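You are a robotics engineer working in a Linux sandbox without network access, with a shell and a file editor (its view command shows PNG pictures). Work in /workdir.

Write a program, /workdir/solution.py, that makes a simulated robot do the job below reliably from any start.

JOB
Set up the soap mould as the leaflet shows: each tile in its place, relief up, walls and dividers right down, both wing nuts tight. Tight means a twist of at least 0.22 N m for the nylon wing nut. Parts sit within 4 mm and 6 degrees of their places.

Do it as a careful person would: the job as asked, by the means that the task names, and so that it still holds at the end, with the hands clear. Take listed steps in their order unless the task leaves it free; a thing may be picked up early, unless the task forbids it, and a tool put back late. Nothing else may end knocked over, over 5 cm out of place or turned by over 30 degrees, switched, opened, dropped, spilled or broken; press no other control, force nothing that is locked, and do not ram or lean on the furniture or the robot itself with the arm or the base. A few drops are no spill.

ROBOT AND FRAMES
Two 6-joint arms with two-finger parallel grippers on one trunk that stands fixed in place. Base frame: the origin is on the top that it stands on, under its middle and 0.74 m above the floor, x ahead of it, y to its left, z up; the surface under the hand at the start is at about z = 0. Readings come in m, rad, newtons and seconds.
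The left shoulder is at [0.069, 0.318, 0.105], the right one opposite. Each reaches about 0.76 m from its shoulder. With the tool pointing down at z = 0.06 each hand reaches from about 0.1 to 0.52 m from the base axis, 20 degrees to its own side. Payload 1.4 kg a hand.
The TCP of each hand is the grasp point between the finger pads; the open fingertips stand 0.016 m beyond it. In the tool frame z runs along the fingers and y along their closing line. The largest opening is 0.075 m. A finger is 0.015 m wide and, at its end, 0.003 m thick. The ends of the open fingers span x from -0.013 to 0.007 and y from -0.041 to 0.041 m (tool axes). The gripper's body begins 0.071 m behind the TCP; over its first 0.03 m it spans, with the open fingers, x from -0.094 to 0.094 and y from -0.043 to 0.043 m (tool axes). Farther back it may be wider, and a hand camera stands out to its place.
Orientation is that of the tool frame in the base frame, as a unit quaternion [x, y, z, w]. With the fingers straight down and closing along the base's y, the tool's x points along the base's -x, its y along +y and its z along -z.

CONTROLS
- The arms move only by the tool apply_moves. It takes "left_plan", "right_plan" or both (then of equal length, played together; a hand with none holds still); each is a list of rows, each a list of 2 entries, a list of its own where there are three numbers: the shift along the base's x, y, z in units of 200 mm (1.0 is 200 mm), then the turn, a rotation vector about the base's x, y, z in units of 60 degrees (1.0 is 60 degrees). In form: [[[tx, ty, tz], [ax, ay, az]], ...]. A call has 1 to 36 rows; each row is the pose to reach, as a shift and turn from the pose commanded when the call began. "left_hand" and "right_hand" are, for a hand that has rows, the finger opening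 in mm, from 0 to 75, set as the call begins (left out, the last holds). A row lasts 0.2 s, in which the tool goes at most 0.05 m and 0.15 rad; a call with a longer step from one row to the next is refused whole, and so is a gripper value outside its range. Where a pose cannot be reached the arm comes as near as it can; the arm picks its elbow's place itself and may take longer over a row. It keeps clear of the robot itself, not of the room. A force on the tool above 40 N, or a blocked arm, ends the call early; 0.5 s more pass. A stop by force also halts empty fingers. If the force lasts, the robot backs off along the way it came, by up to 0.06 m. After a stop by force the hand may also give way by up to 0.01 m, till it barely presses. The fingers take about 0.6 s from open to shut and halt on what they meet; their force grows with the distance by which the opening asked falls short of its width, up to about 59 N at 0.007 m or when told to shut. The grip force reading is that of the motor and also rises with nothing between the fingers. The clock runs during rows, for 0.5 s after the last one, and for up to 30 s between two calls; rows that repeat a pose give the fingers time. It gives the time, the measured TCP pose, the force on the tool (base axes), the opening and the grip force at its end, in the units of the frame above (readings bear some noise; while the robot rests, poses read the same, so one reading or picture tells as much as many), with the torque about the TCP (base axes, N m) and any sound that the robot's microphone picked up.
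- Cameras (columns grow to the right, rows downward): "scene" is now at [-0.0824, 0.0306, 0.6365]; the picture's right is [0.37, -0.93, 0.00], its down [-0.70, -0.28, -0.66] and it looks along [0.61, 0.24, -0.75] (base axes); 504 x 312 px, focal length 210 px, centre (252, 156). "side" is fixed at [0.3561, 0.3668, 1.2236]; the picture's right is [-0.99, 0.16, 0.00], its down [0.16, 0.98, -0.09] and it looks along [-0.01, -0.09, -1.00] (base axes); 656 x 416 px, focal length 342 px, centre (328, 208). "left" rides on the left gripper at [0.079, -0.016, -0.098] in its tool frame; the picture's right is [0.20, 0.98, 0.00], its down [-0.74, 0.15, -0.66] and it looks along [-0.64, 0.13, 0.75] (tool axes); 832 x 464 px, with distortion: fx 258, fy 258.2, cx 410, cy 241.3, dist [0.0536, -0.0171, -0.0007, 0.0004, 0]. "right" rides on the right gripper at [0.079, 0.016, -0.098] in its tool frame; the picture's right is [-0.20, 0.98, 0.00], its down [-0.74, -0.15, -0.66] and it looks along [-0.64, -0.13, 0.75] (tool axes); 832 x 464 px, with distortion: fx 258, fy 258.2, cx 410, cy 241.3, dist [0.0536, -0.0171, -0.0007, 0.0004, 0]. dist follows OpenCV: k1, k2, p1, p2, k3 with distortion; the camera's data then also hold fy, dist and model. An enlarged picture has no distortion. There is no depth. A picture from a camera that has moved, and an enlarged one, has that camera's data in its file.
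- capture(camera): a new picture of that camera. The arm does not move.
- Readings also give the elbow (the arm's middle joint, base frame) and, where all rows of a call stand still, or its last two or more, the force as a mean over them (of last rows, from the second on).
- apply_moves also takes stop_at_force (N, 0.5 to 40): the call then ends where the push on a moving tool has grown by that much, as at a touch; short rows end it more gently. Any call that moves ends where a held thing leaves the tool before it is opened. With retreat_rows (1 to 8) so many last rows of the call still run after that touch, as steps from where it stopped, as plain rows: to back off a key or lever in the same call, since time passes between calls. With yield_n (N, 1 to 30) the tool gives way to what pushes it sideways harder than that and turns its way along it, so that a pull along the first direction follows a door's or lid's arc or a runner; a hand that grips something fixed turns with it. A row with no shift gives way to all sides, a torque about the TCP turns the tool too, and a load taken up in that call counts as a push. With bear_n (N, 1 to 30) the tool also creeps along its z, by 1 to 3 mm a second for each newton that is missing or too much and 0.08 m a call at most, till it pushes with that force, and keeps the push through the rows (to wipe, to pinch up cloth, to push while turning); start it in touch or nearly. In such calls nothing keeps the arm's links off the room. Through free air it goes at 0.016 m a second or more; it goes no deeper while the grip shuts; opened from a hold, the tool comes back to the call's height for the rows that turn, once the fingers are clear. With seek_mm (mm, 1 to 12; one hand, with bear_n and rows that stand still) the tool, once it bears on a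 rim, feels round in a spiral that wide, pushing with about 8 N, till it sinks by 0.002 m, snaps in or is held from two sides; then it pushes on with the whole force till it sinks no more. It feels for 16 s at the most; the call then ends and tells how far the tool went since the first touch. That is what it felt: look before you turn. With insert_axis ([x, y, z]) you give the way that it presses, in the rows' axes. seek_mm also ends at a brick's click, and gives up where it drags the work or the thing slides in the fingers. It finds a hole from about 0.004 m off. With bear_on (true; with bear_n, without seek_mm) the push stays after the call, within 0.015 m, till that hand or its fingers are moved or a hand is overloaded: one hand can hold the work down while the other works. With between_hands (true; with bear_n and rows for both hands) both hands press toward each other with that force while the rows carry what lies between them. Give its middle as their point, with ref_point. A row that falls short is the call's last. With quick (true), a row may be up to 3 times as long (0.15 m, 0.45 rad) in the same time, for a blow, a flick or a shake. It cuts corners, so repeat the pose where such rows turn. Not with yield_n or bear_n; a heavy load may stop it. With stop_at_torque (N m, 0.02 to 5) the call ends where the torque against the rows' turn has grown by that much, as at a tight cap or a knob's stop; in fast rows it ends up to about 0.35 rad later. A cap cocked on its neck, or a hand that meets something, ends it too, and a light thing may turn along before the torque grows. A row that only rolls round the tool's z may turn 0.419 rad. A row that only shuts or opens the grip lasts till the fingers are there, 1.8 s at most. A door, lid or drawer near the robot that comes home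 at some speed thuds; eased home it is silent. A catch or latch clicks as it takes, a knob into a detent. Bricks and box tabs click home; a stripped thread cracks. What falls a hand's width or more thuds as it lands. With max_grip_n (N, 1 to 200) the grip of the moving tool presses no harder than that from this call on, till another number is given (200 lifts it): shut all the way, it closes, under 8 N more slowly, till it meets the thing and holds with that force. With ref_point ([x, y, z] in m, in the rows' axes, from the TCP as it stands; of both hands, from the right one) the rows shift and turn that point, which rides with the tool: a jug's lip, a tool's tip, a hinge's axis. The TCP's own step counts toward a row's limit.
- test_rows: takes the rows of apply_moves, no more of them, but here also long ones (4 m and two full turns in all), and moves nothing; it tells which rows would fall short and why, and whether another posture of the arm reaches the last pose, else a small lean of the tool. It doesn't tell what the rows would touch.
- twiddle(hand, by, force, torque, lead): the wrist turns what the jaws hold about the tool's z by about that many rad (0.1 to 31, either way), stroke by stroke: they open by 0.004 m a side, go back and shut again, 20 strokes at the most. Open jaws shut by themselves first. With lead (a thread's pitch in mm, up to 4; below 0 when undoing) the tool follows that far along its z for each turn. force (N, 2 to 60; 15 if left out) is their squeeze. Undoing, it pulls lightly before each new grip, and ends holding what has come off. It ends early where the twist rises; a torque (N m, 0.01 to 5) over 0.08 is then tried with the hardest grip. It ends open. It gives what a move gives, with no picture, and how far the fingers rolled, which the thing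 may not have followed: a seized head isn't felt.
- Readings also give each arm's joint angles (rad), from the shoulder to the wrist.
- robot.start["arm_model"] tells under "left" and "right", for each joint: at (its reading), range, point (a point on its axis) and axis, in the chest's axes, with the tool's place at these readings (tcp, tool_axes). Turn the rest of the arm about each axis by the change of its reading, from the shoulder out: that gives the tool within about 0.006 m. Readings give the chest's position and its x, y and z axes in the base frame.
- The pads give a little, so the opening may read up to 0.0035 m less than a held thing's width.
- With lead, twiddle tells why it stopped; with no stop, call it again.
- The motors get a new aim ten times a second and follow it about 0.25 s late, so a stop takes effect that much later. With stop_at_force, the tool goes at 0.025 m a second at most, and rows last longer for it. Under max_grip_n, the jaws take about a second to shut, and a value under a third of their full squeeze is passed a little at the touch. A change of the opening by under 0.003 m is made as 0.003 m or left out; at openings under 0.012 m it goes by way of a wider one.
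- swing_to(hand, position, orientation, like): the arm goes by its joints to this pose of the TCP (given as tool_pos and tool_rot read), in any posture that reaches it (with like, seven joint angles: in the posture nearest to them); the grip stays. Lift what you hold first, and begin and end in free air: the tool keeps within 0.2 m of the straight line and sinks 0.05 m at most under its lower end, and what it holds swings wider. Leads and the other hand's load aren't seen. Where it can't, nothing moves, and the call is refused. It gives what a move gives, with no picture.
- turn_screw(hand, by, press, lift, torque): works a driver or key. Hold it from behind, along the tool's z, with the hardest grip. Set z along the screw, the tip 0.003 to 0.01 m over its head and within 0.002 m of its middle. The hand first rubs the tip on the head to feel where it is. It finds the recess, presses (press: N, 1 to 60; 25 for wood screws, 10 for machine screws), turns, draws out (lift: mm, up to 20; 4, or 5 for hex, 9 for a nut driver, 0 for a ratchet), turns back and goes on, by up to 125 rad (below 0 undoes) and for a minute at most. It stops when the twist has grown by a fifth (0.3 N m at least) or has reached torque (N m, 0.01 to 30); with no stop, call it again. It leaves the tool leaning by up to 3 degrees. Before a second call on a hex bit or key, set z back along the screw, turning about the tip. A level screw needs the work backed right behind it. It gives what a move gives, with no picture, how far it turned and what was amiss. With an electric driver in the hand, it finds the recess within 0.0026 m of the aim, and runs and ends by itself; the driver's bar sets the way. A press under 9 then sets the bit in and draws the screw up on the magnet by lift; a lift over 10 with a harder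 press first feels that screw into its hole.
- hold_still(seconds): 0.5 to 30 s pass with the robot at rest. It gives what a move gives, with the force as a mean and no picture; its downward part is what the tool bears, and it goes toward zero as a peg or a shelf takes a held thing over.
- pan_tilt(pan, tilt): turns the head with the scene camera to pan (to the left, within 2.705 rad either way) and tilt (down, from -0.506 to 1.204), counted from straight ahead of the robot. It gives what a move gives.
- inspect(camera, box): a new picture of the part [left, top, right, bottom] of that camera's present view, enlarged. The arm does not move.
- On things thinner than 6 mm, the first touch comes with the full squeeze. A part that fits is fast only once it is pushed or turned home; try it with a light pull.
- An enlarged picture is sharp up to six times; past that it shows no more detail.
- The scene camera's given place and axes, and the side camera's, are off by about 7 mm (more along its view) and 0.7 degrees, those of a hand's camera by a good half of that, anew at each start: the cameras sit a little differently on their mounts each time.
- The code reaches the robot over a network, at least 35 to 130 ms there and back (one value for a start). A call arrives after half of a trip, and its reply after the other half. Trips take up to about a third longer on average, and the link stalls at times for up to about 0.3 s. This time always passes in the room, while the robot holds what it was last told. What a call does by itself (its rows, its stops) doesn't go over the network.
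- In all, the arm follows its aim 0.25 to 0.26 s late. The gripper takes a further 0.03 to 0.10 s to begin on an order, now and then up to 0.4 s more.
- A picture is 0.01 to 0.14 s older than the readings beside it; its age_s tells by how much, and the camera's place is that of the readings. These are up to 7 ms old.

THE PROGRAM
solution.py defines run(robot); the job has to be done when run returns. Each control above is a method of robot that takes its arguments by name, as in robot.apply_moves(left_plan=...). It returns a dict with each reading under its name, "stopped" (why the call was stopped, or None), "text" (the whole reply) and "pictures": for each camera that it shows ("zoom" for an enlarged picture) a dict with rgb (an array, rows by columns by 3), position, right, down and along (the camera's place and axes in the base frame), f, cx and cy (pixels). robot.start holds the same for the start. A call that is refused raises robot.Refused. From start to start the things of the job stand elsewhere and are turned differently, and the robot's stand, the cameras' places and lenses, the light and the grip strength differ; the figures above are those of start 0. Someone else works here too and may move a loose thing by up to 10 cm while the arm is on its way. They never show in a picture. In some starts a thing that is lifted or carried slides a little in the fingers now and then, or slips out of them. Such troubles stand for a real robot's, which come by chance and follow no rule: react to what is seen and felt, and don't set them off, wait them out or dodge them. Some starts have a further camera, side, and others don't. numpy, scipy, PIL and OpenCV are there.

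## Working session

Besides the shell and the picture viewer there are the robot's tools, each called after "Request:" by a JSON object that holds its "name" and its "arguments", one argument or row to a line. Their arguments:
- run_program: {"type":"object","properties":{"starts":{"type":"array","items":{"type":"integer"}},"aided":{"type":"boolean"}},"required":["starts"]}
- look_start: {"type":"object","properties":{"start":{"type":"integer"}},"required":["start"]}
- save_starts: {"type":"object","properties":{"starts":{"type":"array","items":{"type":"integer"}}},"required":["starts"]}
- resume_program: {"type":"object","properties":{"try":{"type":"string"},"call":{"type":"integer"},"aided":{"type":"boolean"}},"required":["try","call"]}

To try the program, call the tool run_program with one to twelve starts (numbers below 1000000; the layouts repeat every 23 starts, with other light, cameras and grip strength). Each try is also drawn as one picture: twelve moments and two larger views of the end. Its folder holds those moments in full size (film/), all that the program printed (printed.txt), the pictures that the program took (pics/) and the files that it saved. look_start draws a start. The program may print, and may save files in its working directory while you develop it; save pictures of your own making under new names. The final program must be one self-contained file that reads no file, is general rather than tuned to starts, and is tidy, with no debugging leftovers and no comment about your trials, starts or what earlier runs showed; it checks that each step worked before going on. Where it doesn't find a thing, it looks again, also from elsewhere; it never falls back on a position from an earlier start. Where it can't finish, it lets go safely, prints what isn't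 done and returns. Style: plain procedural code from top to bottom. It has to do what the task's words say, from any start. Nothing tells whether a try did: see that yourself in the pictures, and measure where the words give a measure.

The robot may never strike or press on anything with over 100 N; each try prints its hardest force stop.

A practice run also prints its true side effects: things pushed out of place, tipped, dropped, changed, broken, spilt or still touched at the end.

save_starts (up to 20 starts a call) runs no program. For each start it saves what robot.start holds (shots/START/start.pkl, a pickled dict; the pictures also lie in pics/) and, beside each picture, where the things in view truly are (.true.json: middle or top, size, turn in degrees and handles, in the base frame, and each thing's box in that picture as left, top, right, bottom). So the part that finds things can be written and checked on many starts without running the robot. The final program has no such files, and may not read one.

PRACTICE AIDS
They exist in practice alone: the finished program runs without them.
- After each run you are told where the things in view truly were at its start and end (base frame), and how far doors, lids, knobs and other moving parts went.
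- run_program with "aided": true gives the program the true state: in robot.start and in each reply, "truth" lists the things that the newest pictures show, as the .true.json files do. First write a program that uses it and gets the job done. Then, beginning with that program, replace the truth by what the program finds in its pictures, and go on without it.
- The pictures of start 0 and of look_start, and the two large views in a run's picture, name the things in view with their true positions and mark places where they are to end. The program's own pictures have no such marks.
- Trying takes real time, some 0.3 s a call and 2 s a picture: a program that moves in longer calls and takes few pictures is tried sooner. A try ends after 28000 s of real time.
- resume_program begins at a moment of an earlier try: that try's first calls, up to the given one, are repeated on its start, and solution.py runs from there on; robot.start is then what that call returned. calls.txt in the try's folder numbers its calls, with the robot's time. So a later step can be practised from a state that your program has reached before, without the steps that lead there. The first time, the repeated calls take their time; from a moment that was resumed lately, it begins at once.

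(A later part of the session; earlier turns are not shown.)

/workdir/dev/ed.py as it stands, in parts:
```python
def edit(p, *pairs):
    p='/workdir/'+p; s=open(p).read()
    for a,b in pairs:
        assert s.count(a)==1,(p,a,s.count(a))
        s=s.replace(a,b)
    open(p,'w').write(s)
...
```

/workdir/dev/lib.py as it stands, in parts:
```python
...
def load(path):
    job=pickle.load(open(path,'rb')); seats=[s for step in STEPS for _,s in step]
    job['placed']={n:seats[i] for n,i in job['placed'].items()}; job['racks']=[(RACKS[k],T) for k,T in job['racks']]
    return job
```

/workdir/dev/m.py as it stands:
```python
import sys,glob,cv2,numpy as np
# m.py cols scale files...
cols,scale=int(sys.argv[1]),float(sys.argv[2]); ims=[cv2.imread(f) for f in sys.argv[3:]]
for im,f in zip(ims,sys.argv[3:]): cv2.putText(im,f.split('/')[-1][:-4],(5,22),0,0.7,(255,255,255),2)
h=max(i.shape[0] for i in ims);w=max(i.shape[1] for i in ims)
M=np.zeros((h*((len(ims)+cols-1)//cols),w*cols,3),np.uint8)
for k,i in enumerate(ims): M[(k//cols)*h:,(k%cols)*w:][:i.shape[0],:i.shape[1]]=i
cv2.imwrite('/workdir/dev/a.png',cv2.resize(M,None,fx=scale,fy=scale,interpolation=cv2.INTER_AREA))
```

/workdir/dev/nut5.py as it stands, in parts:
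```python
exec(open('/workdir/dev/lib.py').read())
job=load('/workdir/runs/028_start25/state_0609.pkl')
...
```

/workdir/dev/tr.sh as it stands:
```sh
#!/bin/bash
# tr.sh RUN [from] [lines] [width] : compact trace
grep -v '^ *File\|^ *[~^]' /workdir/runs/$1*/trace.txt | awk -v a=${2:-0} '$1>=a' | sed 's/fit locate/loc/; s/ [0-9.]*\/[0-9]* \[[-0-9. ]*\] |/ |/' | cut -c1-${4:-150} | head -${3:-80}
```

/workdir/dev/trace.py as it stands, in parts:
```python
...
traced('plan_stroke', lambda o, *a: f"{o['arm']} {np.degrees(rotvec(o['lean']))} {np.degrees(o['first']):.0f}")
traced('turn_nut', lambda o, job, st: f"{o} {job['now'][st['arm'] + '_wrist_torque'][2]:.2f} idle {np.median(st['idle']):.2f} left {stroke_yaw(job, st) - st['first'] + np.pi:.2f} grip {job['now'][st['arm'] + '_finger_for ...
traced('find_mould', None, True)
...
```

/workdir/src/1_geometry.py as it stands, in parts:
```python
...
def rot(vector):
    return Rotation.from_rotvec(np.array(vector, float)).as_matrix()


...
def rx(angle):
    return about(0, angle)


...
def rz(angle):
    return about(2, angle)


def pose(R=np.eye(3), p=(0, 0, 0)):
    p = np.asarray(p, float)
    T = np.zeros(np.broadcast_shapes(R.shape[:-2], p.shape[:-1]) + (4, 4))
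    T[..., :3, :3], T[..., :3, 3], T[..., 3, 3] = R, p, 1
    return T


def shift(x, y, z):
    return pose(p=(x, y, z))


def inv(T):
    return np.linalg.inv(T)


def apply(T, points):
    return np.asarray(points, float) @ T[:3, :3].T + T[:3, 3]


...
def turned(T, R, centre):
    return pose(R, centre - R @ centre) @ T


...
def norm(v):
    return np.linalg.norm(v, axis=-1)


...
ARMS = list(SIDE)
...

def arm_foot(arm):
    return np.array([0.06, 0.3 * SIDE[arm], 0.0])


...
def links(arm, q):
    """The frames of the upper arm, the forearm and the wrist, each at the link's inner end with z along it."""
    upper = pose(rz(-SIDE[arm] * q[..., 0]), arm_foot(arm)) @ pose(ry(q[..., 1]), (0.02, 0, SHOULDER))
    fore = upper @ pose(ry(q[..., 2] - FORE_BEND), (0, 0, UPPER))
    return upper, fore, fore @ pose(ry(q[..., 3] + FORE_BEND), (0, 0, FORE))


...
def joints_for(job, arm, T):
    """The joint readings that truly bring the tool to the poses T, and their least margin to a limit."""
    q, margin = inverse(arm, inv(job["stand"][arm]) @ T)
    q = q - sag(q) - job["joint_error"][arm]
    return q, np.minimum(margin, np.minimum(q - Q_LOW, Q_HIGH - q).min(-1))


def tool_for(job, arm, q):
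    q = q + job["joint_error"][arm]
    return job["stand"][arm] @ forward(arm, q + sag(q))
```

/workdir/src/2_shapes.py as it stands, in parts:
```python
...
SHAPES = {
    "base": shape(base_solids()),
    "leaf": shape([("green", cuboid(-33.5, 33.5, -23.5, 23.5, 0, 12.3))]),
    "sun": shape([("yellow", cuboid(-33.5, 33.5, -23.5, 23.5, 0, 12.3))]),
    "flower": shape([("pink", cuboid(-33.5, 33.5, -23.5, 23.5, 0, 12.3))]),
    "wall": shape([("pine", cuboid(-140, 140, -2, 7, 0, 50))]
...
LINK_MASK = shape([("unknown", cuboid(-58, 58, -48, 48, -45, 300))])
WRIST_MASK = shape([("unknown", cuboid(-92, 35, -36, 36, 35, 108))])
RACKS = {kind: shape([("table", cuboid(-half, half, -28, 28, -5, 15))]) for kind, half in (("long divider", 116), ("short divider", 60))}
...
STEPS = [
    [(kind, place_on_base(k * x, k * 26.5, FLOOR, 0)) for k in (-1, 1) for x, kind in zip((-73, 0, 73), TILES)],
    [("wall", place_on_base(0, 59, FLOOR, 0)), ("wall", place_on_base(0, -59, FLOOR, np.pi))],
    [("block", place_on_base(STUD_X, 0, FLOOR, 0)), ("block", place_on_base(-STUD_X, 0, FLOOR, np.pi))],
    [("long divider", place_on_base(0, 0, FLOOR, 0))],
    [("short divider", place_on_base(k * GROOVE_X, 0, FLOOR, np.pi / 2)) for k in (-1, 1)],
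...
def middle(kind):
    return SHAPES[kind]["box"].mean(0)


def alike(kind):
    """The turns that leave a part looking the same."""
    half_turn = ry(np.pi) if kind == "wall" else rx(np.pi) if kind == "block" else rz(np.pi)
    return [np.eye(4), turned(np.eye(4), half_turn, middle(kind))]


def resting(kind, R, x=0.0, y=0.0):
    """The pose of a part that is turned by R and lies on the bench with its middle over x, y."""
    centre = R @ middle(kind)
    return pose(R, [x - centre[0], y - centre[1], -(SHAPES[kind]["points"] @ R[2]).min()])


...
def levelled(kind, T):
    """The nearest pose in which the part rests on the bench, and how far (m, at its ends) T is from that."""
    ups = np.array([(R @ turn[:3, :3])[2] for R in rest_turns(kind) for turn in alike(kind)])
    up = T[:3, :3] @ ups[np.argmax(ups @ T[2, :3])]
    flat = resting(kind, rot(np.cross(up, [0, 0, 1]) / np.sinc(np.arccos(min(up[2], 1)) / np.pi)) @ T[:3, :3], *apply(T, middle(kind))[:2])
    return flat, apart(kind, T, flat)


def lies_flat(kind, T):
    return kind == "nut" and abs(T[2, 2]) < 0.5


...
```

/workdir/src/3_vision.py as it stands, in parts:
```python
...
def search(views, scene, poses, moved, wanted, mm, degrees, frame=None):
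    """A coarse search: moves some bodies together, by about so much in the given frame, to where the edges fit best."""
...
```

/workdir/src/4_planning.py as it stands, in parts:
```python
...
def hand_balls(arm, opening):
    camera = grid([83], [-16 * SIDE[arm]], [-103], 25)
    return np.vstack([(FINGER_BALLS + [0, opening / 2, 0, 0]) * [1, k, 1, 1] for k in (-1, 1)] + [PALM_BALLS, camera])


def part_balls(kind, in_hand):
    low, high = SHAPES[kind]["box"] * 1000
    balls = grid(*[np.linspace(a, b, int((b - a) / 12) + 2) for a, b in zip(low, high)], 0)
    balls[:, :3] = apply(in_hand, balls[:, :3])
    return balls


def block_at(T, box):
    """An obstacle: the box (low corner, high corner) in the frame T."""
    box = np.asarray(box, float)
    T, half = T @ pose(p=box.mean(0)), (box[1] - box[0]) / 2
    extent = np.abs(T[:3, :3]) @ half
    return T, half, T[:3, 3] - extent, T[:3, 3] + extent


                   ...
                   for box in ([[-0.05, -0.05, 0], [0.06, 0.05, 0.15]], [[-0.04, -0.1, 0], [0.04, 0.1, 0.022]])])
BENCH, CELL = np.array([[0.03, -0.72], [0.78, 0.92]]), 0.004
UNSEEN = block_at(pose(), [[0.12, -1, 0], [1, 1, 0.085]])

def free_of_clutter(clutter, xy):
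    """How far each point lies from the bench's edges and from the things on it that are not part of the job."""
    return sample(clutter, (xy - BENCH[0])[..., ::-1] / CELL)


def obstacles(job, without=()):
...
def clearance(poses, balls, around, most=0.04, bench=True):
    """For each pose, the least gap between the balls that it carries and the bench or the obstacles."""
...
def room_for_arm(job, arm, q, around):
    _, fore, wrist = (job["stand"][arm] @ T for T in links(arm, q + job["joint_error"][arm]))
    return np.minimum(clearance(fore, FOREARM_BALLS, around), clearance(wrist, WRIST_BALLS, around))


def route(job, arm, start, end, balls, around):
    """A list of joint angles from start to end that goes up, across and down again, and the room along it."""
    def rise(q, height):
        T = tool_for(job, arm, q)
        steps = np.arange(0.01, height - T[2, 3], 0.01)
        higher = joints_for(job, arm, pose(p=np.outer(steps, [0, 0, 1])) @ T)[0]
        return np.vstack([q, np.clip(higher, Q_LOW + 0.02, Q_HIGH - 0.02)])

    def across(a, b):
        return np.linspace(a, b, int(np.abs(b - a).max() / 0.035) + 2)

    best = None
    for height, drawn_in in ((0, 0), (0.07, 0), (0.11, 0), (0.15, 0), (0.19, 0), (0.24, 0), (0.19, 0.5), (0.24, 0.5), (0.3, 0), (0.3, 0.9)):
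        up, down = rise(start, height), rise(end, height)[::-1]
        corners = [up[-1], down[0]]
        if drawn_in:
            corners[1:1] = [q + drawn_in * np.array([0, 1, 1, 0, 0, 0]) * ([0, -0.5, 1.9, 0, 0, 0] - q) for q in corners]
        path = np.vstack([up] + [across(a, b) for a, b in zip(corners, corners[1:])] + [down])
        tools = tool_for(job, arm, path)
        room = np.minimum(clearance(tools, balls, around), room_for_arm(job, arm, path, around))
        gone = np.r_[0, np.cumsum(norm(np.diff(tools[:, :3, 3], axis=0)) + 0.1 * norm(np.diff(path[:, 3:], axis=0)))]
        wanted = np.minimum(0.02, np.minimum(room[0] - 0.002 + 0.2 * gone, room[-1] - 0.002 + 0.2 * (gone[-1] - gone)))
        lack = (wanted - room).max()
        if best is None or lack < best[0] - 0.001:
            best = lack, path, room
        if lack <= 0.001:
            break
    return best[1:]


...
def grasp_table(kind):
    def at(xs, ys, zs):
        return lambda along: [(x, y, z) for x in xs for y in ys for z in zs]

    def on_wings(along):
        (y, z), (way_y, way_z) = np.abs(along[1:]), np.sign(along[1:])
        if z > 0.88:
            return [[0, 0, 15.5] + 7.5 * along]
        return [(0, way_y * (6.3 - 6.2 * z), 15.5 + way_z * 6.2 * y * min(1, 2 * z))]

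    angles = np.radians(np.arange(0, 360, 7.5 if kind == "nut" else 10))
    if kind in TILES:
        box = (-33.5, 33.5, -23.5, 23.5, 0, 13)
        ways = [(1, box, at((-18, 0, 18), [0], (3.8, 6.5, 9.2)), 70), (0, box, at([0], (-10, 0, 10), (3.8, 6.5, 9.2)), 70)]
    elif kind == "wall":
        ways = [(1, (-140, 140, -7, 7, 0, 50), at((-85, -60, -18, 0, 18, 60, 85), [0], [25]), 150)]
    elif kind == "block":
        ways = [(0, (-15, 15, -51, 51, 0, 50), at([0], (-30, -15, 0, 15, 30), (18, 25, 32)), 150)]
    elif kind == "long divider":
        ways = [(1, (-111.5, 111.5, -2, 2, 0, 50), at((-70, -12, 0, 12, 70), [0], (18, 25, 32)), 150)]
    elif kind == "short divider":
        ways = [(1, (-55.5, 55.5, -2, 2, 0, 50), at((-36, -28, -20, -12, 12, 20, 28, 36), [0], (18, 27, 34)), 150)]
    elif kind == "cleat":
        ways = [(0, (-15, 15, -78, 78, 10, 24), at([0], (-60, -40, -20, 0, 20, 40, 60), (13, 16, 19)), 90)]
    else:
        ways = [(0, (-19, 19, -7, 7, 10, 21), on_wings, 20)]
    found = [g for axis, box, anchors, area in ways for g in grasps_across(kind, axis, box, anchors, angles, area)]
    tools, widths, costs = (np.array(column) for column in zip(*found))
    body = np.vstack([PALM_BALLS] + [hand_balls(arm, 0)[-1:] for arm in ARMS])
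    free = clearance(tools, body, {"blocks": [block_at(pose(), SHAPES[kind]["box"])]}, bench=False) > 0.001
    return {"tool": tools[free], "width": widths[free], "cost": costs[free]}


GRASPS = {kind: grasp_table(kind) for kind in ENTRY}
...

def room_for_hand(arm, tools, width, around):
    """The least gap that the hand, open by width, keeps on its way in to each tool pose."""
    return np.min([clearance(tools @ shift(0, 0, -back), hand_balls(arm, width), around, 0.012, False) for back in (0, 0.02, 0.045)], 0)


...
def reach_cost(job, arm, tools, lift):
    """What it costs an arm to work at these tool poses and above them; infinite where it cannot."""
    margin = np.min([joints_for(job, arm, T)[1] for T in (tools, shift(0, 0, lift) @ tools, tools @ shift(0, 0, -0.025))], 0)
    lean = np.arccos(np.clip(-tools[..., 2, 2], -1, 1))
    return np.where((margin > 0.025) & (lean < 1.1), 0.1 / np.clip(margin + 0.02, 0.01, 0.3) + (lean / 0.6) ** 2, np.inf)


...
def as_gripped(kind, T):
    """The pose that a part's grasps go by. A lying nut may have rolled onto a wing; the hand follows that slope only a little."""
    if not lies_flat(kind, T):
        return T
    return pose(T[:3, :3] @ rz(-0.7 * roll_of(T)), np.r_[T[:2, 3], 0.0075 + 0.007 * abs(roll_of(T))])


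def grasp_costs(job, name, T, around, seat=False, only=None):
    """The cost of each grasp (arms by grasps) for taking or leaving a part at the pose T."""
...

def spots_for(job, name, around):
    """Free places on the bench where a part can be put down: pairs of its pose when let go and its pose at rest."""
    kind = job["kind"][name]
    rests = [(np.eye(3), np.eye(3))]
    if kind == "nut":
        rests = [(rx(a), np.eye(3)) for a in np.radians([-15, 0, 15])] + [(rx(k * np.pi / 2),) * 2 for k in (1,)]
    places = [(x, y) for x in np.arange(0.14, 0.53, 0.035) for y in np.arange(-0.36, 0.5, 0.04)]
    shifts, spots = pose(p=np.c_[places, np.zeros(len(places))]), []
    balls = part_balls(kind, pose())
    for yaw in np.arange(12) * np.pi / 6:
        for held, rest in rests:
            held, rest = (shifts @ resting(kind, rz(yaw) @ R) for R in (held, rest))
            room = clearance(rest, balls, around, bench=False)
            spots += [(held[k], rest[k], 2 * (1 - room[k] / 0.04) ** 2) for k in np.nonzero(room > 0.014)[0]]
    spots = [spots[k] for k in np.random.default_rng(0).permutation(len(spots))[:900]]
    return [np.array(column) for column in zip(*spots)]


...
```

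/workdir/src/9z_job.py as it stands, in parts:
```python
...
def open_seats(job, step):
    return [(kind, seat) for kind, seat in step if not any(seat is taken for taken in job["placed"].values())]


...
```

```bash
cd /workdir; dev/tr.sh 034_start54 640 12 200; grep -h 'survey\|plan_move nut\|sight.*nut' runs/034_start54/trace.txt | sed 's/.*cleat 2[^ ]* //' | cut -c1-200; ls runs/034_start54/pics | tail -3; python dev/m.py 1 0.9 runs/034_start56/fit_0614_locate.jpg runs/034_start56/fit_0622_locate.jpg runs/034_start56/fit_0626_locate.jpg
```

```text
640 ==== next_move t=1273 real=1975 placed=16
640 plan_move None
640 !!!! no way is found to take the next part
652 fit find_mould x1 base | nut 2 0.75/77 [0. -0.1 0.2 0.3 1.1 -0.2]
652 survey 2 views nut 1:0.76[510 -38 7]
652 ==== next_move t=1287 real=1985 placed=16
652 plan_move None
652 !!!! no way is found to take the next part
662 fit find_mould x1 base | nut 2 0.76/81 [0. 0. 0.2 0.2 1.4 0.1]
662 survey 2 views nut 1:0.77[510 -37 7]
662 ==== next_move t=1296 real=1994 placed=16
662 plan_move None
27 survey 4 views base:0.91[270 -34 1]
410 0] nut 1:0.84[508 -216 7] nut 2:0.84[510 -37 7]
408 0] nut 1:0.79[509 -217 7] nut 2:0.79[510 -37 7]
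408 0] nut 1:0.78[510 -37 7] nut 2:0.77[509 -217 7]
532 plan_move nut 2 right g80 seat None cost 8.8 hops 2
535 fit sight x1 right 0.57/105 [0. 0. 1.4 0. -0.1 0. ] | nut 2 0.63/105 [0.9 0.5 -0.1 -0.8 4.3 -1.7]
547 plan_move nut 2 left g41 seat 1 cost 5.3 hops 1
550 fit sight x2 left 0.45/120 [0. 0. 1.2 -0.1 0. 0. ] | nut 2 0.49/120 [-0.5 -1. 0. 3.1 1.2 -2. ]
652 survey 2 views nut 1:0.76[510 -38 7]
662 survey 2 views nut 1:0.77[510 -37 7]
672 survey 2 views nut 1:0.76[510 -37 7]
723_zoom.png
724_zoom.json
724_zoom.png
```

View /workdir/runs/034_start54/film.png

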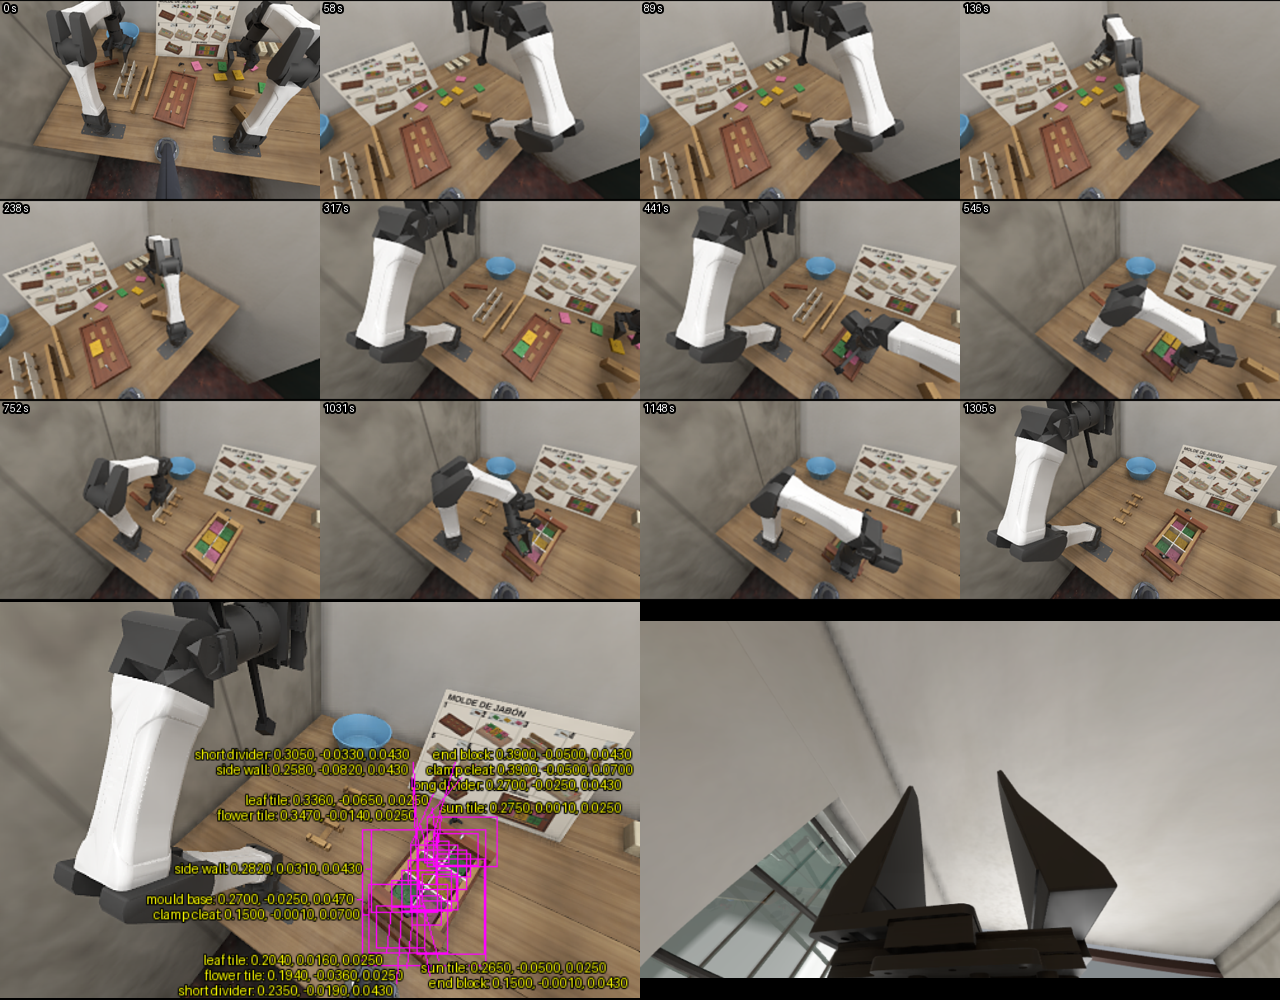

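View /workdir/dev/a.png

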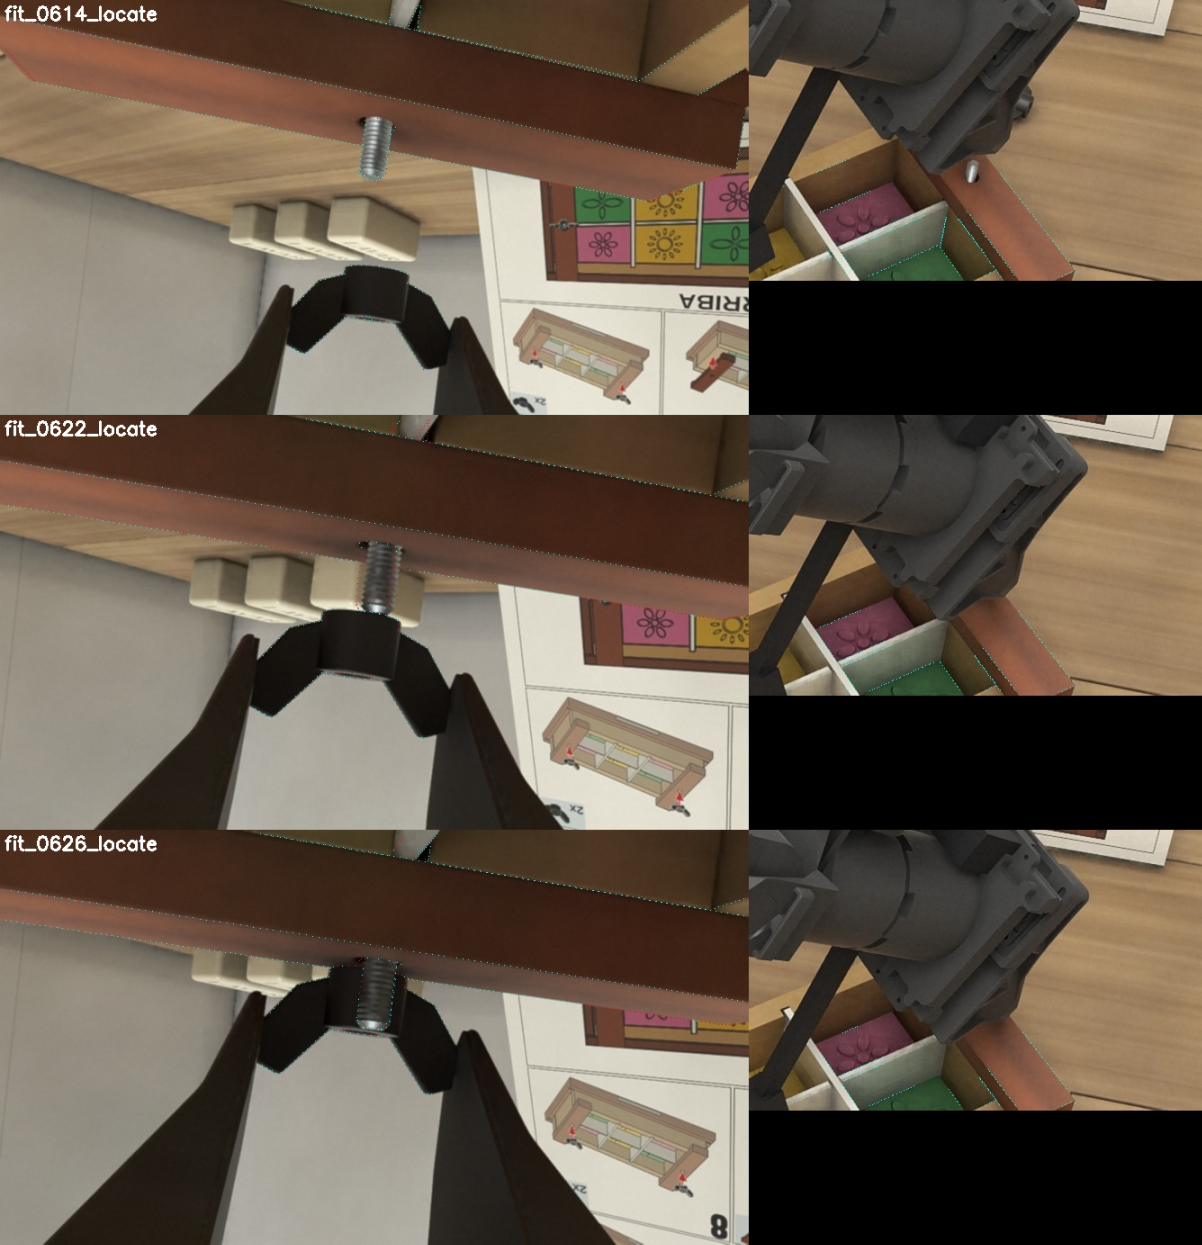

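```bash
cd /workdir; cat > dev/stat.py <<'E'
import sys,re,glob
# stat.py RUNGLOB : one line per run: for each move kind(arm) tries[s scrubs] final misfit
for d in sorted(glob.glob('/workdir/runs/'+sys.argv[1]+'*')):
    out=[];cur=None
    for l in open(d+'/trace.txt'):
        w=l.split()
        if len(w)<2: continue
        if w[1]=='plan_move':
            m=re.match(r'\d+ plan_move (\w+)(?: (divider))? \d (\w)\w+ g\d+ seat (\w+)',l)
            cur=dict(n=(m[1][:4]+m[3].upper()+('' if m[4]!='None' else '>')) if m else 'NONE',s=0,u=0,f='',c=w[0]); out.append(cur)
        elif cur:
            if w[1]=='scrub': cur['s']+=1
            if w[1]=='line_up': cur['u']+=1
            if w[1]=='misfit': cur['f']=re.search(r'\[(.*?)\]',l)[1].replace(' ','/')
            if w[1]=='turn_nut': cur['t']=cur.get('t',0)+1; cur['f']=f"t{cur['t']}:{w[3]}"
            if w[1]=='!!!!': cur['f']+=f" !{w[0]}:{' '.join(w[2:])[4:28]}!"
        if w[1]=='end': out.append(dict(n='end',s=0,u=0,f=' '.join(w[2:]),c=w[0]))
    print(d.split('/')[-1],' '.join(f"{c['n']}{'s'*c['s']}{'u'*(c['u']-2)}({c['f']})" for c in out))
E
python dev/stat.py 034; sed -n 1,12p runs/034_start54/calls.txt >/dev/null; grep -c . runs/034_start54/calls.txt; du -sh runs
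```

```text
034_start50 
034_start51 
034_start52 leafR(0.2/0.1) sunR(0.4/-0.3) flowR(0.6/-0.1) leafR(0.5/0./) flowR( !162:flower is not where it w!) flowR(0.8/0.3) sunR(0.7/0.2) wallL( !226:wall slipped out of the !) wallLs(1.5/0.4) NONE( !294:ay is found to take the !) NONE( !320:ay is found to take the !) NONE( !344:ay is found to take the !) end(real=1392)
034_start54 sunR(0.4/-0.1) leafR( !97:leaf is not where it was!) leafR(0.5/0./) sunR(0.9/-0.2) flowR(0.3/0.2) leafR(0.5/0.2) flowR(0.5/0.2) wallL(0.2/0.3) wallL(0.4/0./) blocR(0.3/1.3) blocR>() blocRs(2.1/0.8) longL(0.9/0./) shorL(1.2/0.6) shorL(1.2/0.5) cleaL( !468:cleat is not where it wa!) cleaL(0.7/0.2) cleaL(1./0.2) nutR>() nutLsuu(t13:0.45) NONE( !640:ay is found to take the !) NONE( !652:ay is found to take the !) NONE( !662:ay is found to take the !) NONE( !672:ay is found to take the !) end(real=2001)
034_start55 leafR( !76:leaf is not where it was!) flowR(0.7/0.3) sunR(0.4/0.1) sunR(0.6/0./) flowR(0.3/0.1) leafR(0.8/-0.2) leafR(0.4/0.2) wallL(0.7/-0.2) wallL(0.2/0.1) blocR(1.2/0.1) blocR>() blocL(0.8/0.3) longL(1.1/-0.3) shorL(0.7/0.2) shorL(1.1/0.1) cleaLs(0.9/0./) cleaL( !489:cleat slipped out of the!) cleaL(0.6/-0.3) nutRu(t14:0.48) nutR>() nutLu(t13:0.48) end(real=1907)
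034_start56 sunR(0.2/0.1) leafR(0.5/-0.2) flowR(0.6/0.1) leafR(0.8/0.4) sunR( !178:sun slipped out of the f!) sunRs(0.7/0.2) flowR>() flowR(0.4/0./) wallL(2.9/-0.4) wallL>() wallR(0.8/-0.2) blocL(1./0.2) blocRssu(0.8/0.9) longL(1.9/0.1) shorL(1.6/0.6) shorL(0.9/0.6) cleaL(0.8/-0.3) cleaL(1.1/0./) nutL() nutLs(9.6/-4.4 !631:wing nut is not seen on ! !658:wing nut is not seen on ! !685:wing nut is not seen on ! !712:wing nut is not seen on !) end(real=1891)
034_start57 flowR(0.6/0.3) sunR(0.5/0.2) leafR(0.4/0.2) flowR( !149:flower slipped out of th!) flowR(0.5/0.1) leafR(0.7/0.1) sunRsu(0.4/0.4) wallLs(1.1/-0.8 !298:wall or the mould is not!) wallL(7.1/31.4 !329:wall or the mould is not!) wallL( !345:wall or the mould is not!) wallL( !361:wall or the mould is not!) end(real=1439)
034_start60 leafR(0.7/0.1) sunR(0.5/0./) flowR(0.6/-0.1) sunR(0.5/0./) leafR(0.5/0.3) flowR(0.5/0.3) wallL(1.8/1.6) wallLs(0.4/-0.2) blocR( !292:block slipped out of the!) blocR(1.1/-0.4) NONE( !344:ay is found to take the !) NONE( !370:ay is found to take the !) NONE( !394:ay is found to take the !) end(real=1431)
672
1.4G	runs
```

```bash
cd /workdir; cp -r src dev/src_034; cat dev/ed.py; cat > dev/e1.py <<'E'
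exec(open('/workdir/dev/ed.py').read())
G,S,V,P='src/1_geometry.py','src/2_shapes.py','src/3_vision.py','src/4_planning.py'
edit(G,('''def arm_foot(arm):''','''def other_arm(arm):
    return ARMS[1 - ARMS.index(arm)]


def arm_foot(arm):'''))
edit(S,('''def resting(kind, R,''','''def flipped(kind):
    """The half turn that leaves a part's outline as it is but brings its grooves, slots or relief to the other side."""
    return turned(np.eye(4), rz(np.pi) if kind in ("wall", "block") else rx(np.pi), middle(kind))


def resting(kind, R,'''),
('''    return kind == "nut" and abs(T[2, 2]) < 0.5
''','''    return kind == "nut" and abs(T[2, 2]) < 0.5 and T[2, 3] < 0.0125
'''))
edit(P,('''BENCH, CELL =''','''FINGER_BOXES = np.array([[(-18, 0, 0), (7.5, 6.2, 16)], [(-30.5, 0, -16), (7.5, 9, 0)],
                         [(-45, 0, -36), (8, 19, -16)], [(-74, 0, -60), (8, 29, -36)]]) / 1000
BODY_BOXES = np.array([[(-97, -60, -97), (11, 60, -60)], [(-94, -50, -290), (6, 50, -97)], [(0, -41, -140), (108, 41, -78)]]) / 1000
BENCH, CELL ='''),
('''def free_of_clutter(''','''def hand_blocks(T, opening):
    fingers = [np.sort((box + [0, opening / 2, 0]) * [1, k, 1], 0) for box in FINGER_BOXES for k in (-1, 1)]
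    return [block_at(T, box) for box in fingers + list(BODY_BOXES)]


def link_blocks(job, arm, q):
    frames = job["stand"][arm] @ links(arm, q + job["joint_error"][arm])
    return [block_at(T, mask["box"]) for T, mask in zip(frames, (LINK_MASK, LINK_MASK, WRIST_MASK))]


def free_of_clutter('''),
('''    """A list of joint angles from start to end that goes up, across and down again, and the room along it."""''',
 '''    """A list of joint angles from start to end that goes up, across and down again, the room along it, and what room it lacks."""'''),
('''            best = lack, path, room
''','''            best = path, room, lack
'''),('''lack < best[0] - 0.001''','''lack < best[2] - 0.001'''),('''    return best[1:]
''','''    return best
'''),
('''    angles = np.radians(np.arange(0, 360, 7.5''','''    def on_edges(xs, reach):
        return lambda along: [(x, np.sign(along[1]) * (reach - 6.3 * abs(along[0])), 25) for x in xs]

    angles = np.radians(np.arange(0, 360, 7.5'''),
('''        ways = [(1, (-140, 140, -7, 7, 0, 50), at((-85, -60, -18, 0, 18, 60, 85), [0], [25]), 150)]''',
'''        box = (-140, 140, -7, 7, 0, 50)
        ways = [(1, box, at((-85, -60, -18, 0, 18, 60, 85), [0], [25]), 150), (2, box, on_edges((-65, -15, 15, 65), 4.5), 90)]'''),
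('''        ways = [(0, (-15, 15, -51, 51, 0, 50), at([0], (-30, -15, 0, 15, 30), (18, 25, 32)), 150)]''',
'''        box = (-15, 15, -51, 51, 0, 50)
        ways = [(0, box, at([0], (-30, -15, 0, 15, 30), (18, 25, 32)), 150), (2, box, at((-3, 3), (-36, -20, 20, 36), [25]), 150)]'''),
('''        ways = [(1, (-111.5, 111.5, -2, 2, 0, 50), at((-70, -12, 0, 12, 70), [0], (18, 25, 32)), 150)]''',
'''        box = (-111.5, 111.5, -2, 2, 0, 50)
        ways = [(1, box, at((-70, -12, 0, 12, 70), [0], (18, 25, 32)), 150), (2, box, on_edges((-58, -12, 12, 58), 1.2), 20)]'''),
('''        ways = [(1, (-55.5, 55.5, -2, 2, 0, 50), at((-36, -28, -20, -12, 12, 20, 28, 36), [0], (18, 27, 34)), 150)]''',
'''        box = (-55.5, 55.5, -2, 2, 0, 50)
        ways = [(1, box, at((-36, -28, -20, -12, 12, 20, 28, 36), [0], (18, 27, 34)), 150), (2, box, on_edges((-36, -20, 20, 36), 1.2), 20)]'''),
('''        ways = [(0, (-15, 15, -78, 78, 10, 24), at([0], (-60, -40, -20, 0, 20, 40, 60), (13, 16, 19)), 90)]''',
'''        box = (-15, 15, -78, 78, 10, 24)
        ways = [(0, box, at([0], (-60, -40, -20, 0, 20, 40, 60), (13, 16, 19)), 90), (2, box, at((-5, 5), (-45, -20, 20, 45), [17]), 120)]'''),
('''    return {"tool": tools[free], "width": widths[free], "cost": costs[free]}
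''','''    upright = np.max([-(turn @ tools)[:, 2, 2] for turn in alike(kind)], 0) > 0.75
    return {"tool": tools[free], "width": widths[free], "cost": costs[free], "upright": upright[free]}
'''),
('''def room_for_hand(''','''def grasp_at(kind, a, index):
    return {"arm": ARMS[a], "index": index, "tool": GRASPS[kind]["tool"][index], "width": GRASPS[kind]["width"][index]}


def room_for_hand('''))
s=open(P).read()
s=s[:s.index('def spots_for(')]+'''def spots_for(kind, rests, around):
    """Free places on the bench for a part: its poses when let go, its poses at rest, and how cramped each place is.

    rests holds pairs of turns, as let go and as at rest."""
    places = [(x, y) for x in np.arange(0.14, 0.53, 0.035) for y in np.arange(-0.48, 0.6, 0.04)]
    shifts, spots = pose(p=np.c_[places, np.zeros(len(places))]), []
    balls = part_balls(kind, pose())
    for yaw in np.arange(12) * np.pi / 6:
        for held, rest in rests:
            held, rest = (shifts @ resting(kind, rz(yaw) @ R) for R in (held, rest))
            room = clearance(rest, balls, around, bench=False)
            spots += [(held[k], rest[k], 2 * (1 - room[k] / 0.04) ** 2) for k in np.nonzero(room > 0.014)[0]]
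    spots = [spots[k] for k in np.random.default_rng(0).permutation(len(spots))[:900]]
    return [np.array(column) for column in zip(*spots)]


def seat_costs(job, name, seat, around):
    """The poses in which a part fits a seat, and for each the costs of leaving it there."""
    kind = job["kind"][name]
    turns = [pose(rz(a)) for a in np.arange(12) * np.pi / 6] if kind == "nut" else alike(kind)
    goals = [job["poses"]["base"] @ seat @ turn for turn in turns]
    return goals, np.array([grasp_costs(job, name, goal, around, seat=True) for goal in goals])


def shunned(job, kind):
    """An extra cost for each grasp (arms by grasps) that is much like one which has failed."""
    tools = GRASPS[kind]["tool"]
    costs = np.zeros((len(ARMS), len(tools)))
    for failed in job["failed"].get(kind, []):
        gap = norm(tools[:, :3, 3] - failed["tool"][:3, 3]) / 0.03 + norm((tools[:, :3, :3] - failed["tool"][:3, :3]).reshape(-1, 9))
        costs[ARMS.index(failed["arm"])] += 2 * np.maximum(1 - gap, 0)
    return costs


# ---------------------------------------------------------------- planning a move
# A plan names a part, a grasp and the part's goal. There it goes into a seat, to the other hand's next grasp, or onto the bench.

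def plan_by_way_of_bench(job, name, taking, leaving, around):
    """The first of several moves that bring a part to its seat with new grips in between, or None."""
    kind = job["kind"][name]
    table, rests = GRASPS[kind], [(np.eye(3), np.eye(3))]
    if kind == "nut":
        rests = [(rx(a), np.eye(3)) for a in np.radians([-15, 0, 15])] + [(rx(np.pi / 2),) * 2]
    spots = spots_for(kind, rests, around)
    if not spots or kind in RACKS:
        return None
    held, rest, cramped = spots
    useful = [np.argsort(row)[:min(np.isfinite(row).sum(), 25)] for row in np.vstack([taking, leaving])]
    common = np.argsort(table["cost"] + 9 * ~table["upright"] * (kind != "nut") + np.random.default_rng(0).random(len(table["cost"])))
    for more, most_moves in ((0, 2), (200, 4)):
        k = np.unique(np.concatenate(useful + [common[:more]]))
        put, take = (np.array([bench_costs(job, kind, T, k) for T in np.array_split(poses, 10)], object) for poses in (held, rest))
        put, take, to_go = np.vstack(put).astype(float), np.vstack(take).astype(float), leaving[:, k]
        for _ in range(1, most_moves):
            onward = take + to_go
            total = (taking[:, k] + put).min((1, 2)) + onward.min((1, 2)) + cramped
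            best = {"cost": np.inf}
            for n in np.argsort(total)[:40]:
                if best["cost"] <= total[n] + 1.0:
                    break
                only = np.zeros(taking.shape, bool)
                only[:, k] = np.isfinite(onward[n])
                after = (grasp_costs(job, name, rest[n], around, only=only)[:, k] + to_go).min()
                first = taking + grasp_costs(job, name, held[n], around, only=np.isfinite(taking))
                if first.min() + after + cramped[n] < best["cost"]:
                    grasp = grasp_at(kind, *np.unravel_index(first.argmin(), first.shape))
                    best = {"name": name, "grasp": grasp, "goal": held[n], "cost": first.min() + after + cramped[n]}
            if "name" in best:
                return best
            to_go = (put + (onward.min((1, 2)) + cramped)[:, None, None]).min(0)
    return None


def bench_costs(job, kind, poses, k):
    """The costs (poses by arms by grasps) of the grasps k for a part on the bench, as if nothing stood near it."""
    tools, over_bench = np.array([as_gripped(kind, T) for T in poses])[:, None] @ GRASPS[kind]["tool"][k], {}
    tilts = [tuple(np.round(T[2], 4)) for T in poses]
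    for tilt, row in zip(tilts, tools):
        if tilt not in over_bench:
            over_bench[tilt] = np.where(clearance(row, hand_balls("left", 0.05), {}) > 0.0002, GRASPS[kind]["cost"][k] / 2, np.inf)
    return np.stack([reach_cost(job, arm, tools, 0.025) + [over_bench[tilt] for tilt in tilts] for arm in ARMS], 1)


HAND_OVER_GAP, HAND_OVER_BACK = 0.02, 0.07


def room_between_hands(kind, given, k):
    """How near two hands come when one, with each of the grasps k, takes a part from the other's grasp."""
    tools, widths, room = GRASPS[kind]["tool"][k], GRASPS[kind]["width"][k], np.full(len(k), 0.03)
    for width in np.unique(widths):
        n = widths == width
        for back in shift(0, 0, 0), shift(0, 0, -HAND_OVER_BACK / 2), shift(0, 0, -HAND_OVER_BACK):
            coming = clearance(tools[n] @ back, hand_balls(other_arm(given["arm"]), min(width + HAND_OVER_GAP, 0.075)),
                               {"blocks": hand_blocks(given["tool"], given["width"])}, 0.03, False)
            going = clearance(inv(tools[n]) @ given["tool"] @ back, hand_balls(given["arm"], min(given["width"] + HAND_OVER_GAP, 0.075)),
                              {"blocks": hand_blocks(pose(), width)}, 0.03, False)
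            room[n] = np.min([room[n], coming, going], 0)
    return room


def margin_to_meet(job, arm, tools):
    return np.minimum(joints_for(job, arm, tools)[1], joints_for(job, arm, tools @ shift(0, 0, -HAND_OVER_BACK))[1])


def room_to_meet(job, tools, around):
    """The least gap that both arms, with their tools at these poses or drawn back, keep from all else and from each other's links."""
    room = []
    for arm in ARMS:
        other, poses = other_arm(arm), np.array([tools[arm], tools[arm] @ shift(0, 0, -HAND_OVER_BACK)])
        near = dict(around, blocks=around["blocks"] + link_blocks(job, other, joints_for(job, other, tools[other])[0]))
        room += [clearance(poses, hand_balls(arm, 0.06), near), room_for_arm(job, arm, joints_for(job, arm, poses)[0], near)]
    return np.min(room)


def plan_by_way_of_other_hand(job, name, taking, leaving, around):
    """A move that passes a part from hand to hand in the air, so that it can be turned any way; or None."""
    kind, rng = job["kind"][name], np.random.default_rng(job["setbacks"])
    table, options = GRASPS[kind], []
    onward = np.minimum(leaving, np.where(table["upright"], 12 + table["cost"], np.inf))
    airborne = pose(Rotation.random(12000, rng).as_matrix(), rng.uniform((0.18, -0.25, 0.08), (0.46, 0.3, 0.26), (12000, 3)))
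    reached = [airborne[margin_to_meet(job, arm, airborne) > 0.12] for arm in ARMS]
    for flat in np.argsort((taking + 2.5 * rng.random(taking.shape)).ravel())[:min(np.isfinite(taking).sum(), 20)]:
        a, g = np.unravel_index(flat, taking.shape)
        given = grasp_at(kind, a, g)
        k = np.argsort(onward[1 - a] + rng.random(len(onward[0])))[:min(np.isfinite(onward[1 - a]).sum(), 160)]
        room = room_between_hands(kind, given, k)
        k, room = k[room > 0.007][:40], room[room > 0.007][:40]
        goals = reached[a] @ inv(given["tool"])
        margin = np.minimum(margin_to_meet(job, ARMS[1 - a], goals[:, None] @ table["tool"][k]), margin_to_meet(job, ARMS[a], reached[a])[:, None])
        centre = goals[:, :3, :3] @ middle(kind) + goals[:, :3, 3]
        over_mould = np.clip(1.6 - norm(apply(inv(job["poses"]["base"]), centre)[:, :2] / [0.2, 0.12]), 0, 1)
        cost = np.where(margin > 0.08, 0.3 / np.clip(margin, 0.01, 0.4), np.inf) + (12 * centre[:, 2] + 2 * over_mould)[:, None]
        cost += taking[a, g] + onward[1 - a, k] + 3 * (1 - room / 0.03) ** 2
        best = np.unravel_index(np.argsort(cost.ravel())[:min(np.isfinite(cost).sum(), 60)], cost.shape)
        options += [{"name": name, "grasp": given, "goal": goals[n], "next grasp": grasp_at(kind, 1 - a, k[m]), "cost": cost[n, m]} for n, m in zip(*best)]
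    for plan in sorted(options, key=lambda plan: plan["cost"]):
        tools = {grasp["arm"]: plan["goal"] @ grasp["tool"] for grasp in (plan["grasp"], plan["next grasp"])}
        if clearance(plan["goal"][None], part_balls(kind, pose()), around)[0] > 0.025 and room_to_meet(job, tools, around) > 0.022:
            return plan
    return None


def rough_grasp(job, name):
    """Any grip that gets hold of a part, askew if need be: for one that lies too far off or too awkwardly. None if there is none."""
    kind, T, rng, n = job["kind"][name], job["poses"][name], np.random.default_rng(job["setbacks"]), 30000
    half = np.ptp(SHAPES[kind]["box"], axis=0) / 2
    narrow = T[:3, :3].T[half < 0.035]
    closing = np.vstack([rng.choice(np.vstack([narrow, -narrow]), n // 3), rz(rng.uniform(0, 2 * np.pi, n - n // 3))[:, 1]])
    down = closing * closing[:, 2:] - [0, 0, 1] + 1e-9
    along = np.einsum("nij,nj->ni", rot(closing * rng.uniform(-1.1, 1.1, (n, 1))), down / norm(down)[:, None])
    tips, across = rng.uniform(-0.8, 0.8, (n, 3)) * half, closing @ T[:3, :3] + 1e-9
    ends = np.sort([(-half - tips) / across, (half - tips) / across], 0)
    tips = apply(T, middle(kind) + tips + across * (ends[0].max(1) + ends[1].min(1))[:, None] / 2)
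    R = np.stack([np.cross(closing, along), closing, along], -1)
    tools = pose(R, tips - R @ [0.001, 0, 0.016])
    skew = np.arccos(np.minimum(np.abs(closing @ narrow.T).max(1), 1))
    fitness = (skew / 0.4) ** 2 + (norm(tips - 0.008 * along - apply(T, middle(kind))) / (0.005 + 0.25 * half.max())) ** 2
    fitness[tips[:, 2] < 0.0015 + 0.0063 * np.abs(R[:, 2, 0])] = np.inf
    around, best = obstacles(job), {"cost": np.inf}
    for arm in ARMS:
        costs = fitness + reach_cost(job, arm, tools, 0.025)
        k = np.argsort(costs)[:min(np.isfinite(costs).sum(), 500)]
        for width in (0.025, 0.045, 0.06, 0.075) if len(k) else ():
            room = np.minimum(room_for_hand(arm, tools[k], width, around), room_for_arm(job, arm, joints_for(job, arm, tools[k])[0], around))
            clear = (room > 0.001) & (clearance(tools[k], hand_balls(arm, width), {}) > 0.0003)
            cost = np.where(clear, costs[k] + 5 * (1 - np.minimum(room / 0.006, 1)) ** 2, np.inf)
            if cost.min() < best["cost"]:
                tool = inv(as_gripped(kind, T)) @ tools[k[cost.argmin()]]
                best = {"arm": arm, "index": None, "tool": tool, "width": width - 0.003, "cost": cost.min()}
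    return best if "arm" in best else None


def plan_aside(job, name, grasp):
    """A move that lays a part, much as it is turned now, at a free place within easy reach; or None."""
    kind, T, arm, around = job["kind"][name], job["poses"][name], grasp["arm"], obstacles(job, [name])
    level = levelled(kind, T)[0][:3, :3]
    spots = spots_for(kind, [(level, level), (T[:3, :3], level)], around)
    if not spots:
        return None
    held, rest, cramped = spots
    tools = np.array([as_gripped(kind, goal) for goal in held]) @ grasp["tool"]
    centre = rest[:, :3, :3] @ middle(kind) + rest[:, :3, 3]
    cost = reach_cost(job, arm, tools, 0.025) + 2 * cramped + 20 * (held[:, :3, :3] @ middle(kind) + held[:, :3, 3] - centre)[:, 2]
    cost += 4 * norm(centre - T[:3, 3]) + 40 * np.maximum(np.abs(norm(centre - arm_foot(arm)) - 0.3) - 0.06, 0)
    for k in np.argsort(cost)[:np.isfinite(cost).sum()]:
        room = min(room_for_hand(arm, tools[k:k + 1], 0.075, around)[0], room_for_arm(job, arm, joints_for(job, arm, tools[k:k + 1])[0], around)[0])
        if room > 0.008 and clearance(tools[k:k + 1], hand_balls(arm, grasp["width"]), {})[0] > -0.003:
            return {"name": name, "grasp": grasp, "goal": held[k], "cost": cost[k], "rough": True}
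    return None


def plan_move(job, names, seats):
    """The best next move for one of the named parts toward one of the seats (kind, pose on the base), or None."""
    options, known, held = [], {}, job["held"]
    for name in names:
        kind, around = job["kind"][name], obstacles(job, [name])
        taking = shunned(job, kind) + (np.inf if held else grasp_costs(job, name, job["poses"][name], around))
        if held and held["index"] is not None and held["setbacks"] < 2:
            taking[ARMS.index(held["arm"]), held["index"]] = 0
        for n in [n for n, (other, _) in enumerate(seats) if other == kind]:
            known[n] = known.get(n) or seat_costs(job, name, seats[n][1], around)
            goals, leaving = known[n]
            total = taking + leaving
            k, a, g = np.unravel_index(total.argmin(), total.shape)
            plan = {"name": name, "grasp": grasp_at(kind, a, g), "goal": goals[k], "seat": seats[n][1], "cost": total.min()}
            options.append((plan, taking, leaving.min(0) + shunned(job, kind), around))
    options = [option for option in options if np.isfinite(option[1].min() + option[2].min())]
    options.sort(key=lambda option: (option[0]["cost"], option[1].min() + option[2].min()))
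    for plan, taking, leaving, around in options:
        detour = plan["cost"] > 9 and plan_by_way_of_bench(job, plan["name"], taking, leaving, around)
        if detour and detour["cost"] / 2 + 2 < plan["cost"]:
            return detour
        if np.isfinite(plan["cost"]):
            return plan
    for plan, taking, leaving, around in options:
        plan = plan_by_way_of_other_hand(job, plan["name"], taking, leaving, around)
        if plan:
            return plan
    for name in names:
        grasp = held or rough_grasp(job, name)
        plan = grasp and plan_aside(job, name, grasp)
        if plan:
            return plan
    return None
'''
s=s.replace('''        put, take = (np.array([bench_costs(job, kind, T, k) for T in np.array_split(poses, 10)], object) for poses in (held, rest))
        put, take, to_go = np.vstack(put).astype(float), np.vstack(take).astype(float), leaving[:, k]
''','''        put, take = (np.vstack([bench_costs(job, kind, poses[n:n + 100], k) for n in range(0, len(poses), 100)]) for poses in (held, rest))
        to_go = leaving[:, k]
''')
open(P,'w').write(s)
edit('dev/lib.py',("    return job","    job.setdefault('failed',{}); job.setdefault('setbacks',0)\n    return job"))
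E
python dev/e1.py; ls runs/034_start52/state* runs/034_start60/state* runs/034_start54/state* | tr '\n' ' ' | sed 's/runs\/034_start//g; s/state_//g; s/.pkl//g'
cat > dev/p1.py <<'E'
exec(open('/workdir/dev/lib.py').read())
import resource
def show(p):
    if not p: return None
    g=p['grasp']; o=f"{p['name']} {g['arm']} g{g['index']} w{g['width']*1e3:.0f} tip{apply(g['tool'],[0,0,.016])*1e3} z{g['tool'][:3,2]} cost {p['cost']:.1f} goal{p['goal'][:3,3]*1e3} "+('seat' if 'seat' in p else 'rough' if 'rough' in p else 'bench' if 'next grasp' not in p else 'HAND')
    if 'next grasp' in p:
        h=p['next grasp']; o+=f" tip{apply(h['tool'],[0,0,.016])*1e3} z{h['tool'][:3,2]} dirs {(p['goal']@g['tool'])[:3,2]} {(p['goal']@h['tool'])[:3,2]}"
    return o
def plan(job):
    step=[s for s in STEPS if open_seats(job,s)][0]; seats=open_seats(job,step); kinds={k for k,_ in seats}
    t=time.time(); p=plan_move(job,[n for n in job['poses'] if job['kind'][n] in kinds and n not in job['placed']],seats)
    print(show(p),f"{time.time()-t:.1f}s",resource.getrusage(0).ru_maxrss//1000,'MB'); return p
np.set_printoptions(precision=1)
if __name__=='__main__' and len(sys.argv)>1:
    print({k:len(v['cost']) for k,v in GRASPS.items()})
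    for f in sys.argv[1:]: plan(load(f))
E
python dev/p1.py runs/034_start52/state_0294.pkl runs/034_start60/state_0344.pkl runs/034_start54/state_0640.pkl
```

```text
def edit(p, *pairs):
    p='/workdir/'+p; s=open(p).read()
    for a,b in pairs:
        assert s.count(a)==1,(p,a,s.count(a))
        s=s.replace(a,b)
    open(p,'w').write(s)
def between(p,a,b):
    s=open('/workdir/'+p).read(); i=s.index(a); return s[i:s.index(b,i+1)] if b else s[i:]
52/0075 52/0094 52/0115 52/0134 52/0160 52/0175 52/0197 52/0217 52/0251 52/0294 52/0320 52/0344 54/0074 54/0095 54/0110 54/0132 54/0152 54/0177 54/0195 54/0216 54/0250 54/0287 54/0312 54/0326 54/0361 54/0398 54/0426 54/0465 54/0481 54/0505 54/0532 54/0547 54/0579 54/0640 54/0652 54/0662 54/0672 60/0075 60/0096 60/0114 60/0137 60/0164 60/0183 60/0206 60/0242 60/0281 60/0317 60/0344 60/0370 60/0394 {'leaf': 1128, 'sun': 1128, 'flower': 1128, 'wall': 412, 'block': 1540, 'long divider': 748, 'short divider': 1716, 'cleat': 1398, 'nut': 96}
None 2.8s 149 MB
block 2 right g1289 w50 tip[ 2.8 37.  25. ] z[-1.  -0.2  0. ] cost 6.6 goal[456.9 279.6 141.4] HAND tip[  0.  -16.   32.2] z[ 0.  -0.2 -1. ] dirs [ 0.7  0.6 -0.2] [ 0.5 -0.7 -0.4] 7.3s 149 MB
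nut 1 left gNone w42 tip[ 2.3 -2.6 10.5] z[ 0.5 -0.9 -0. ] cost 2.0 goal[359.4 115.4   7.3] rough 6.5s 149 MB
```

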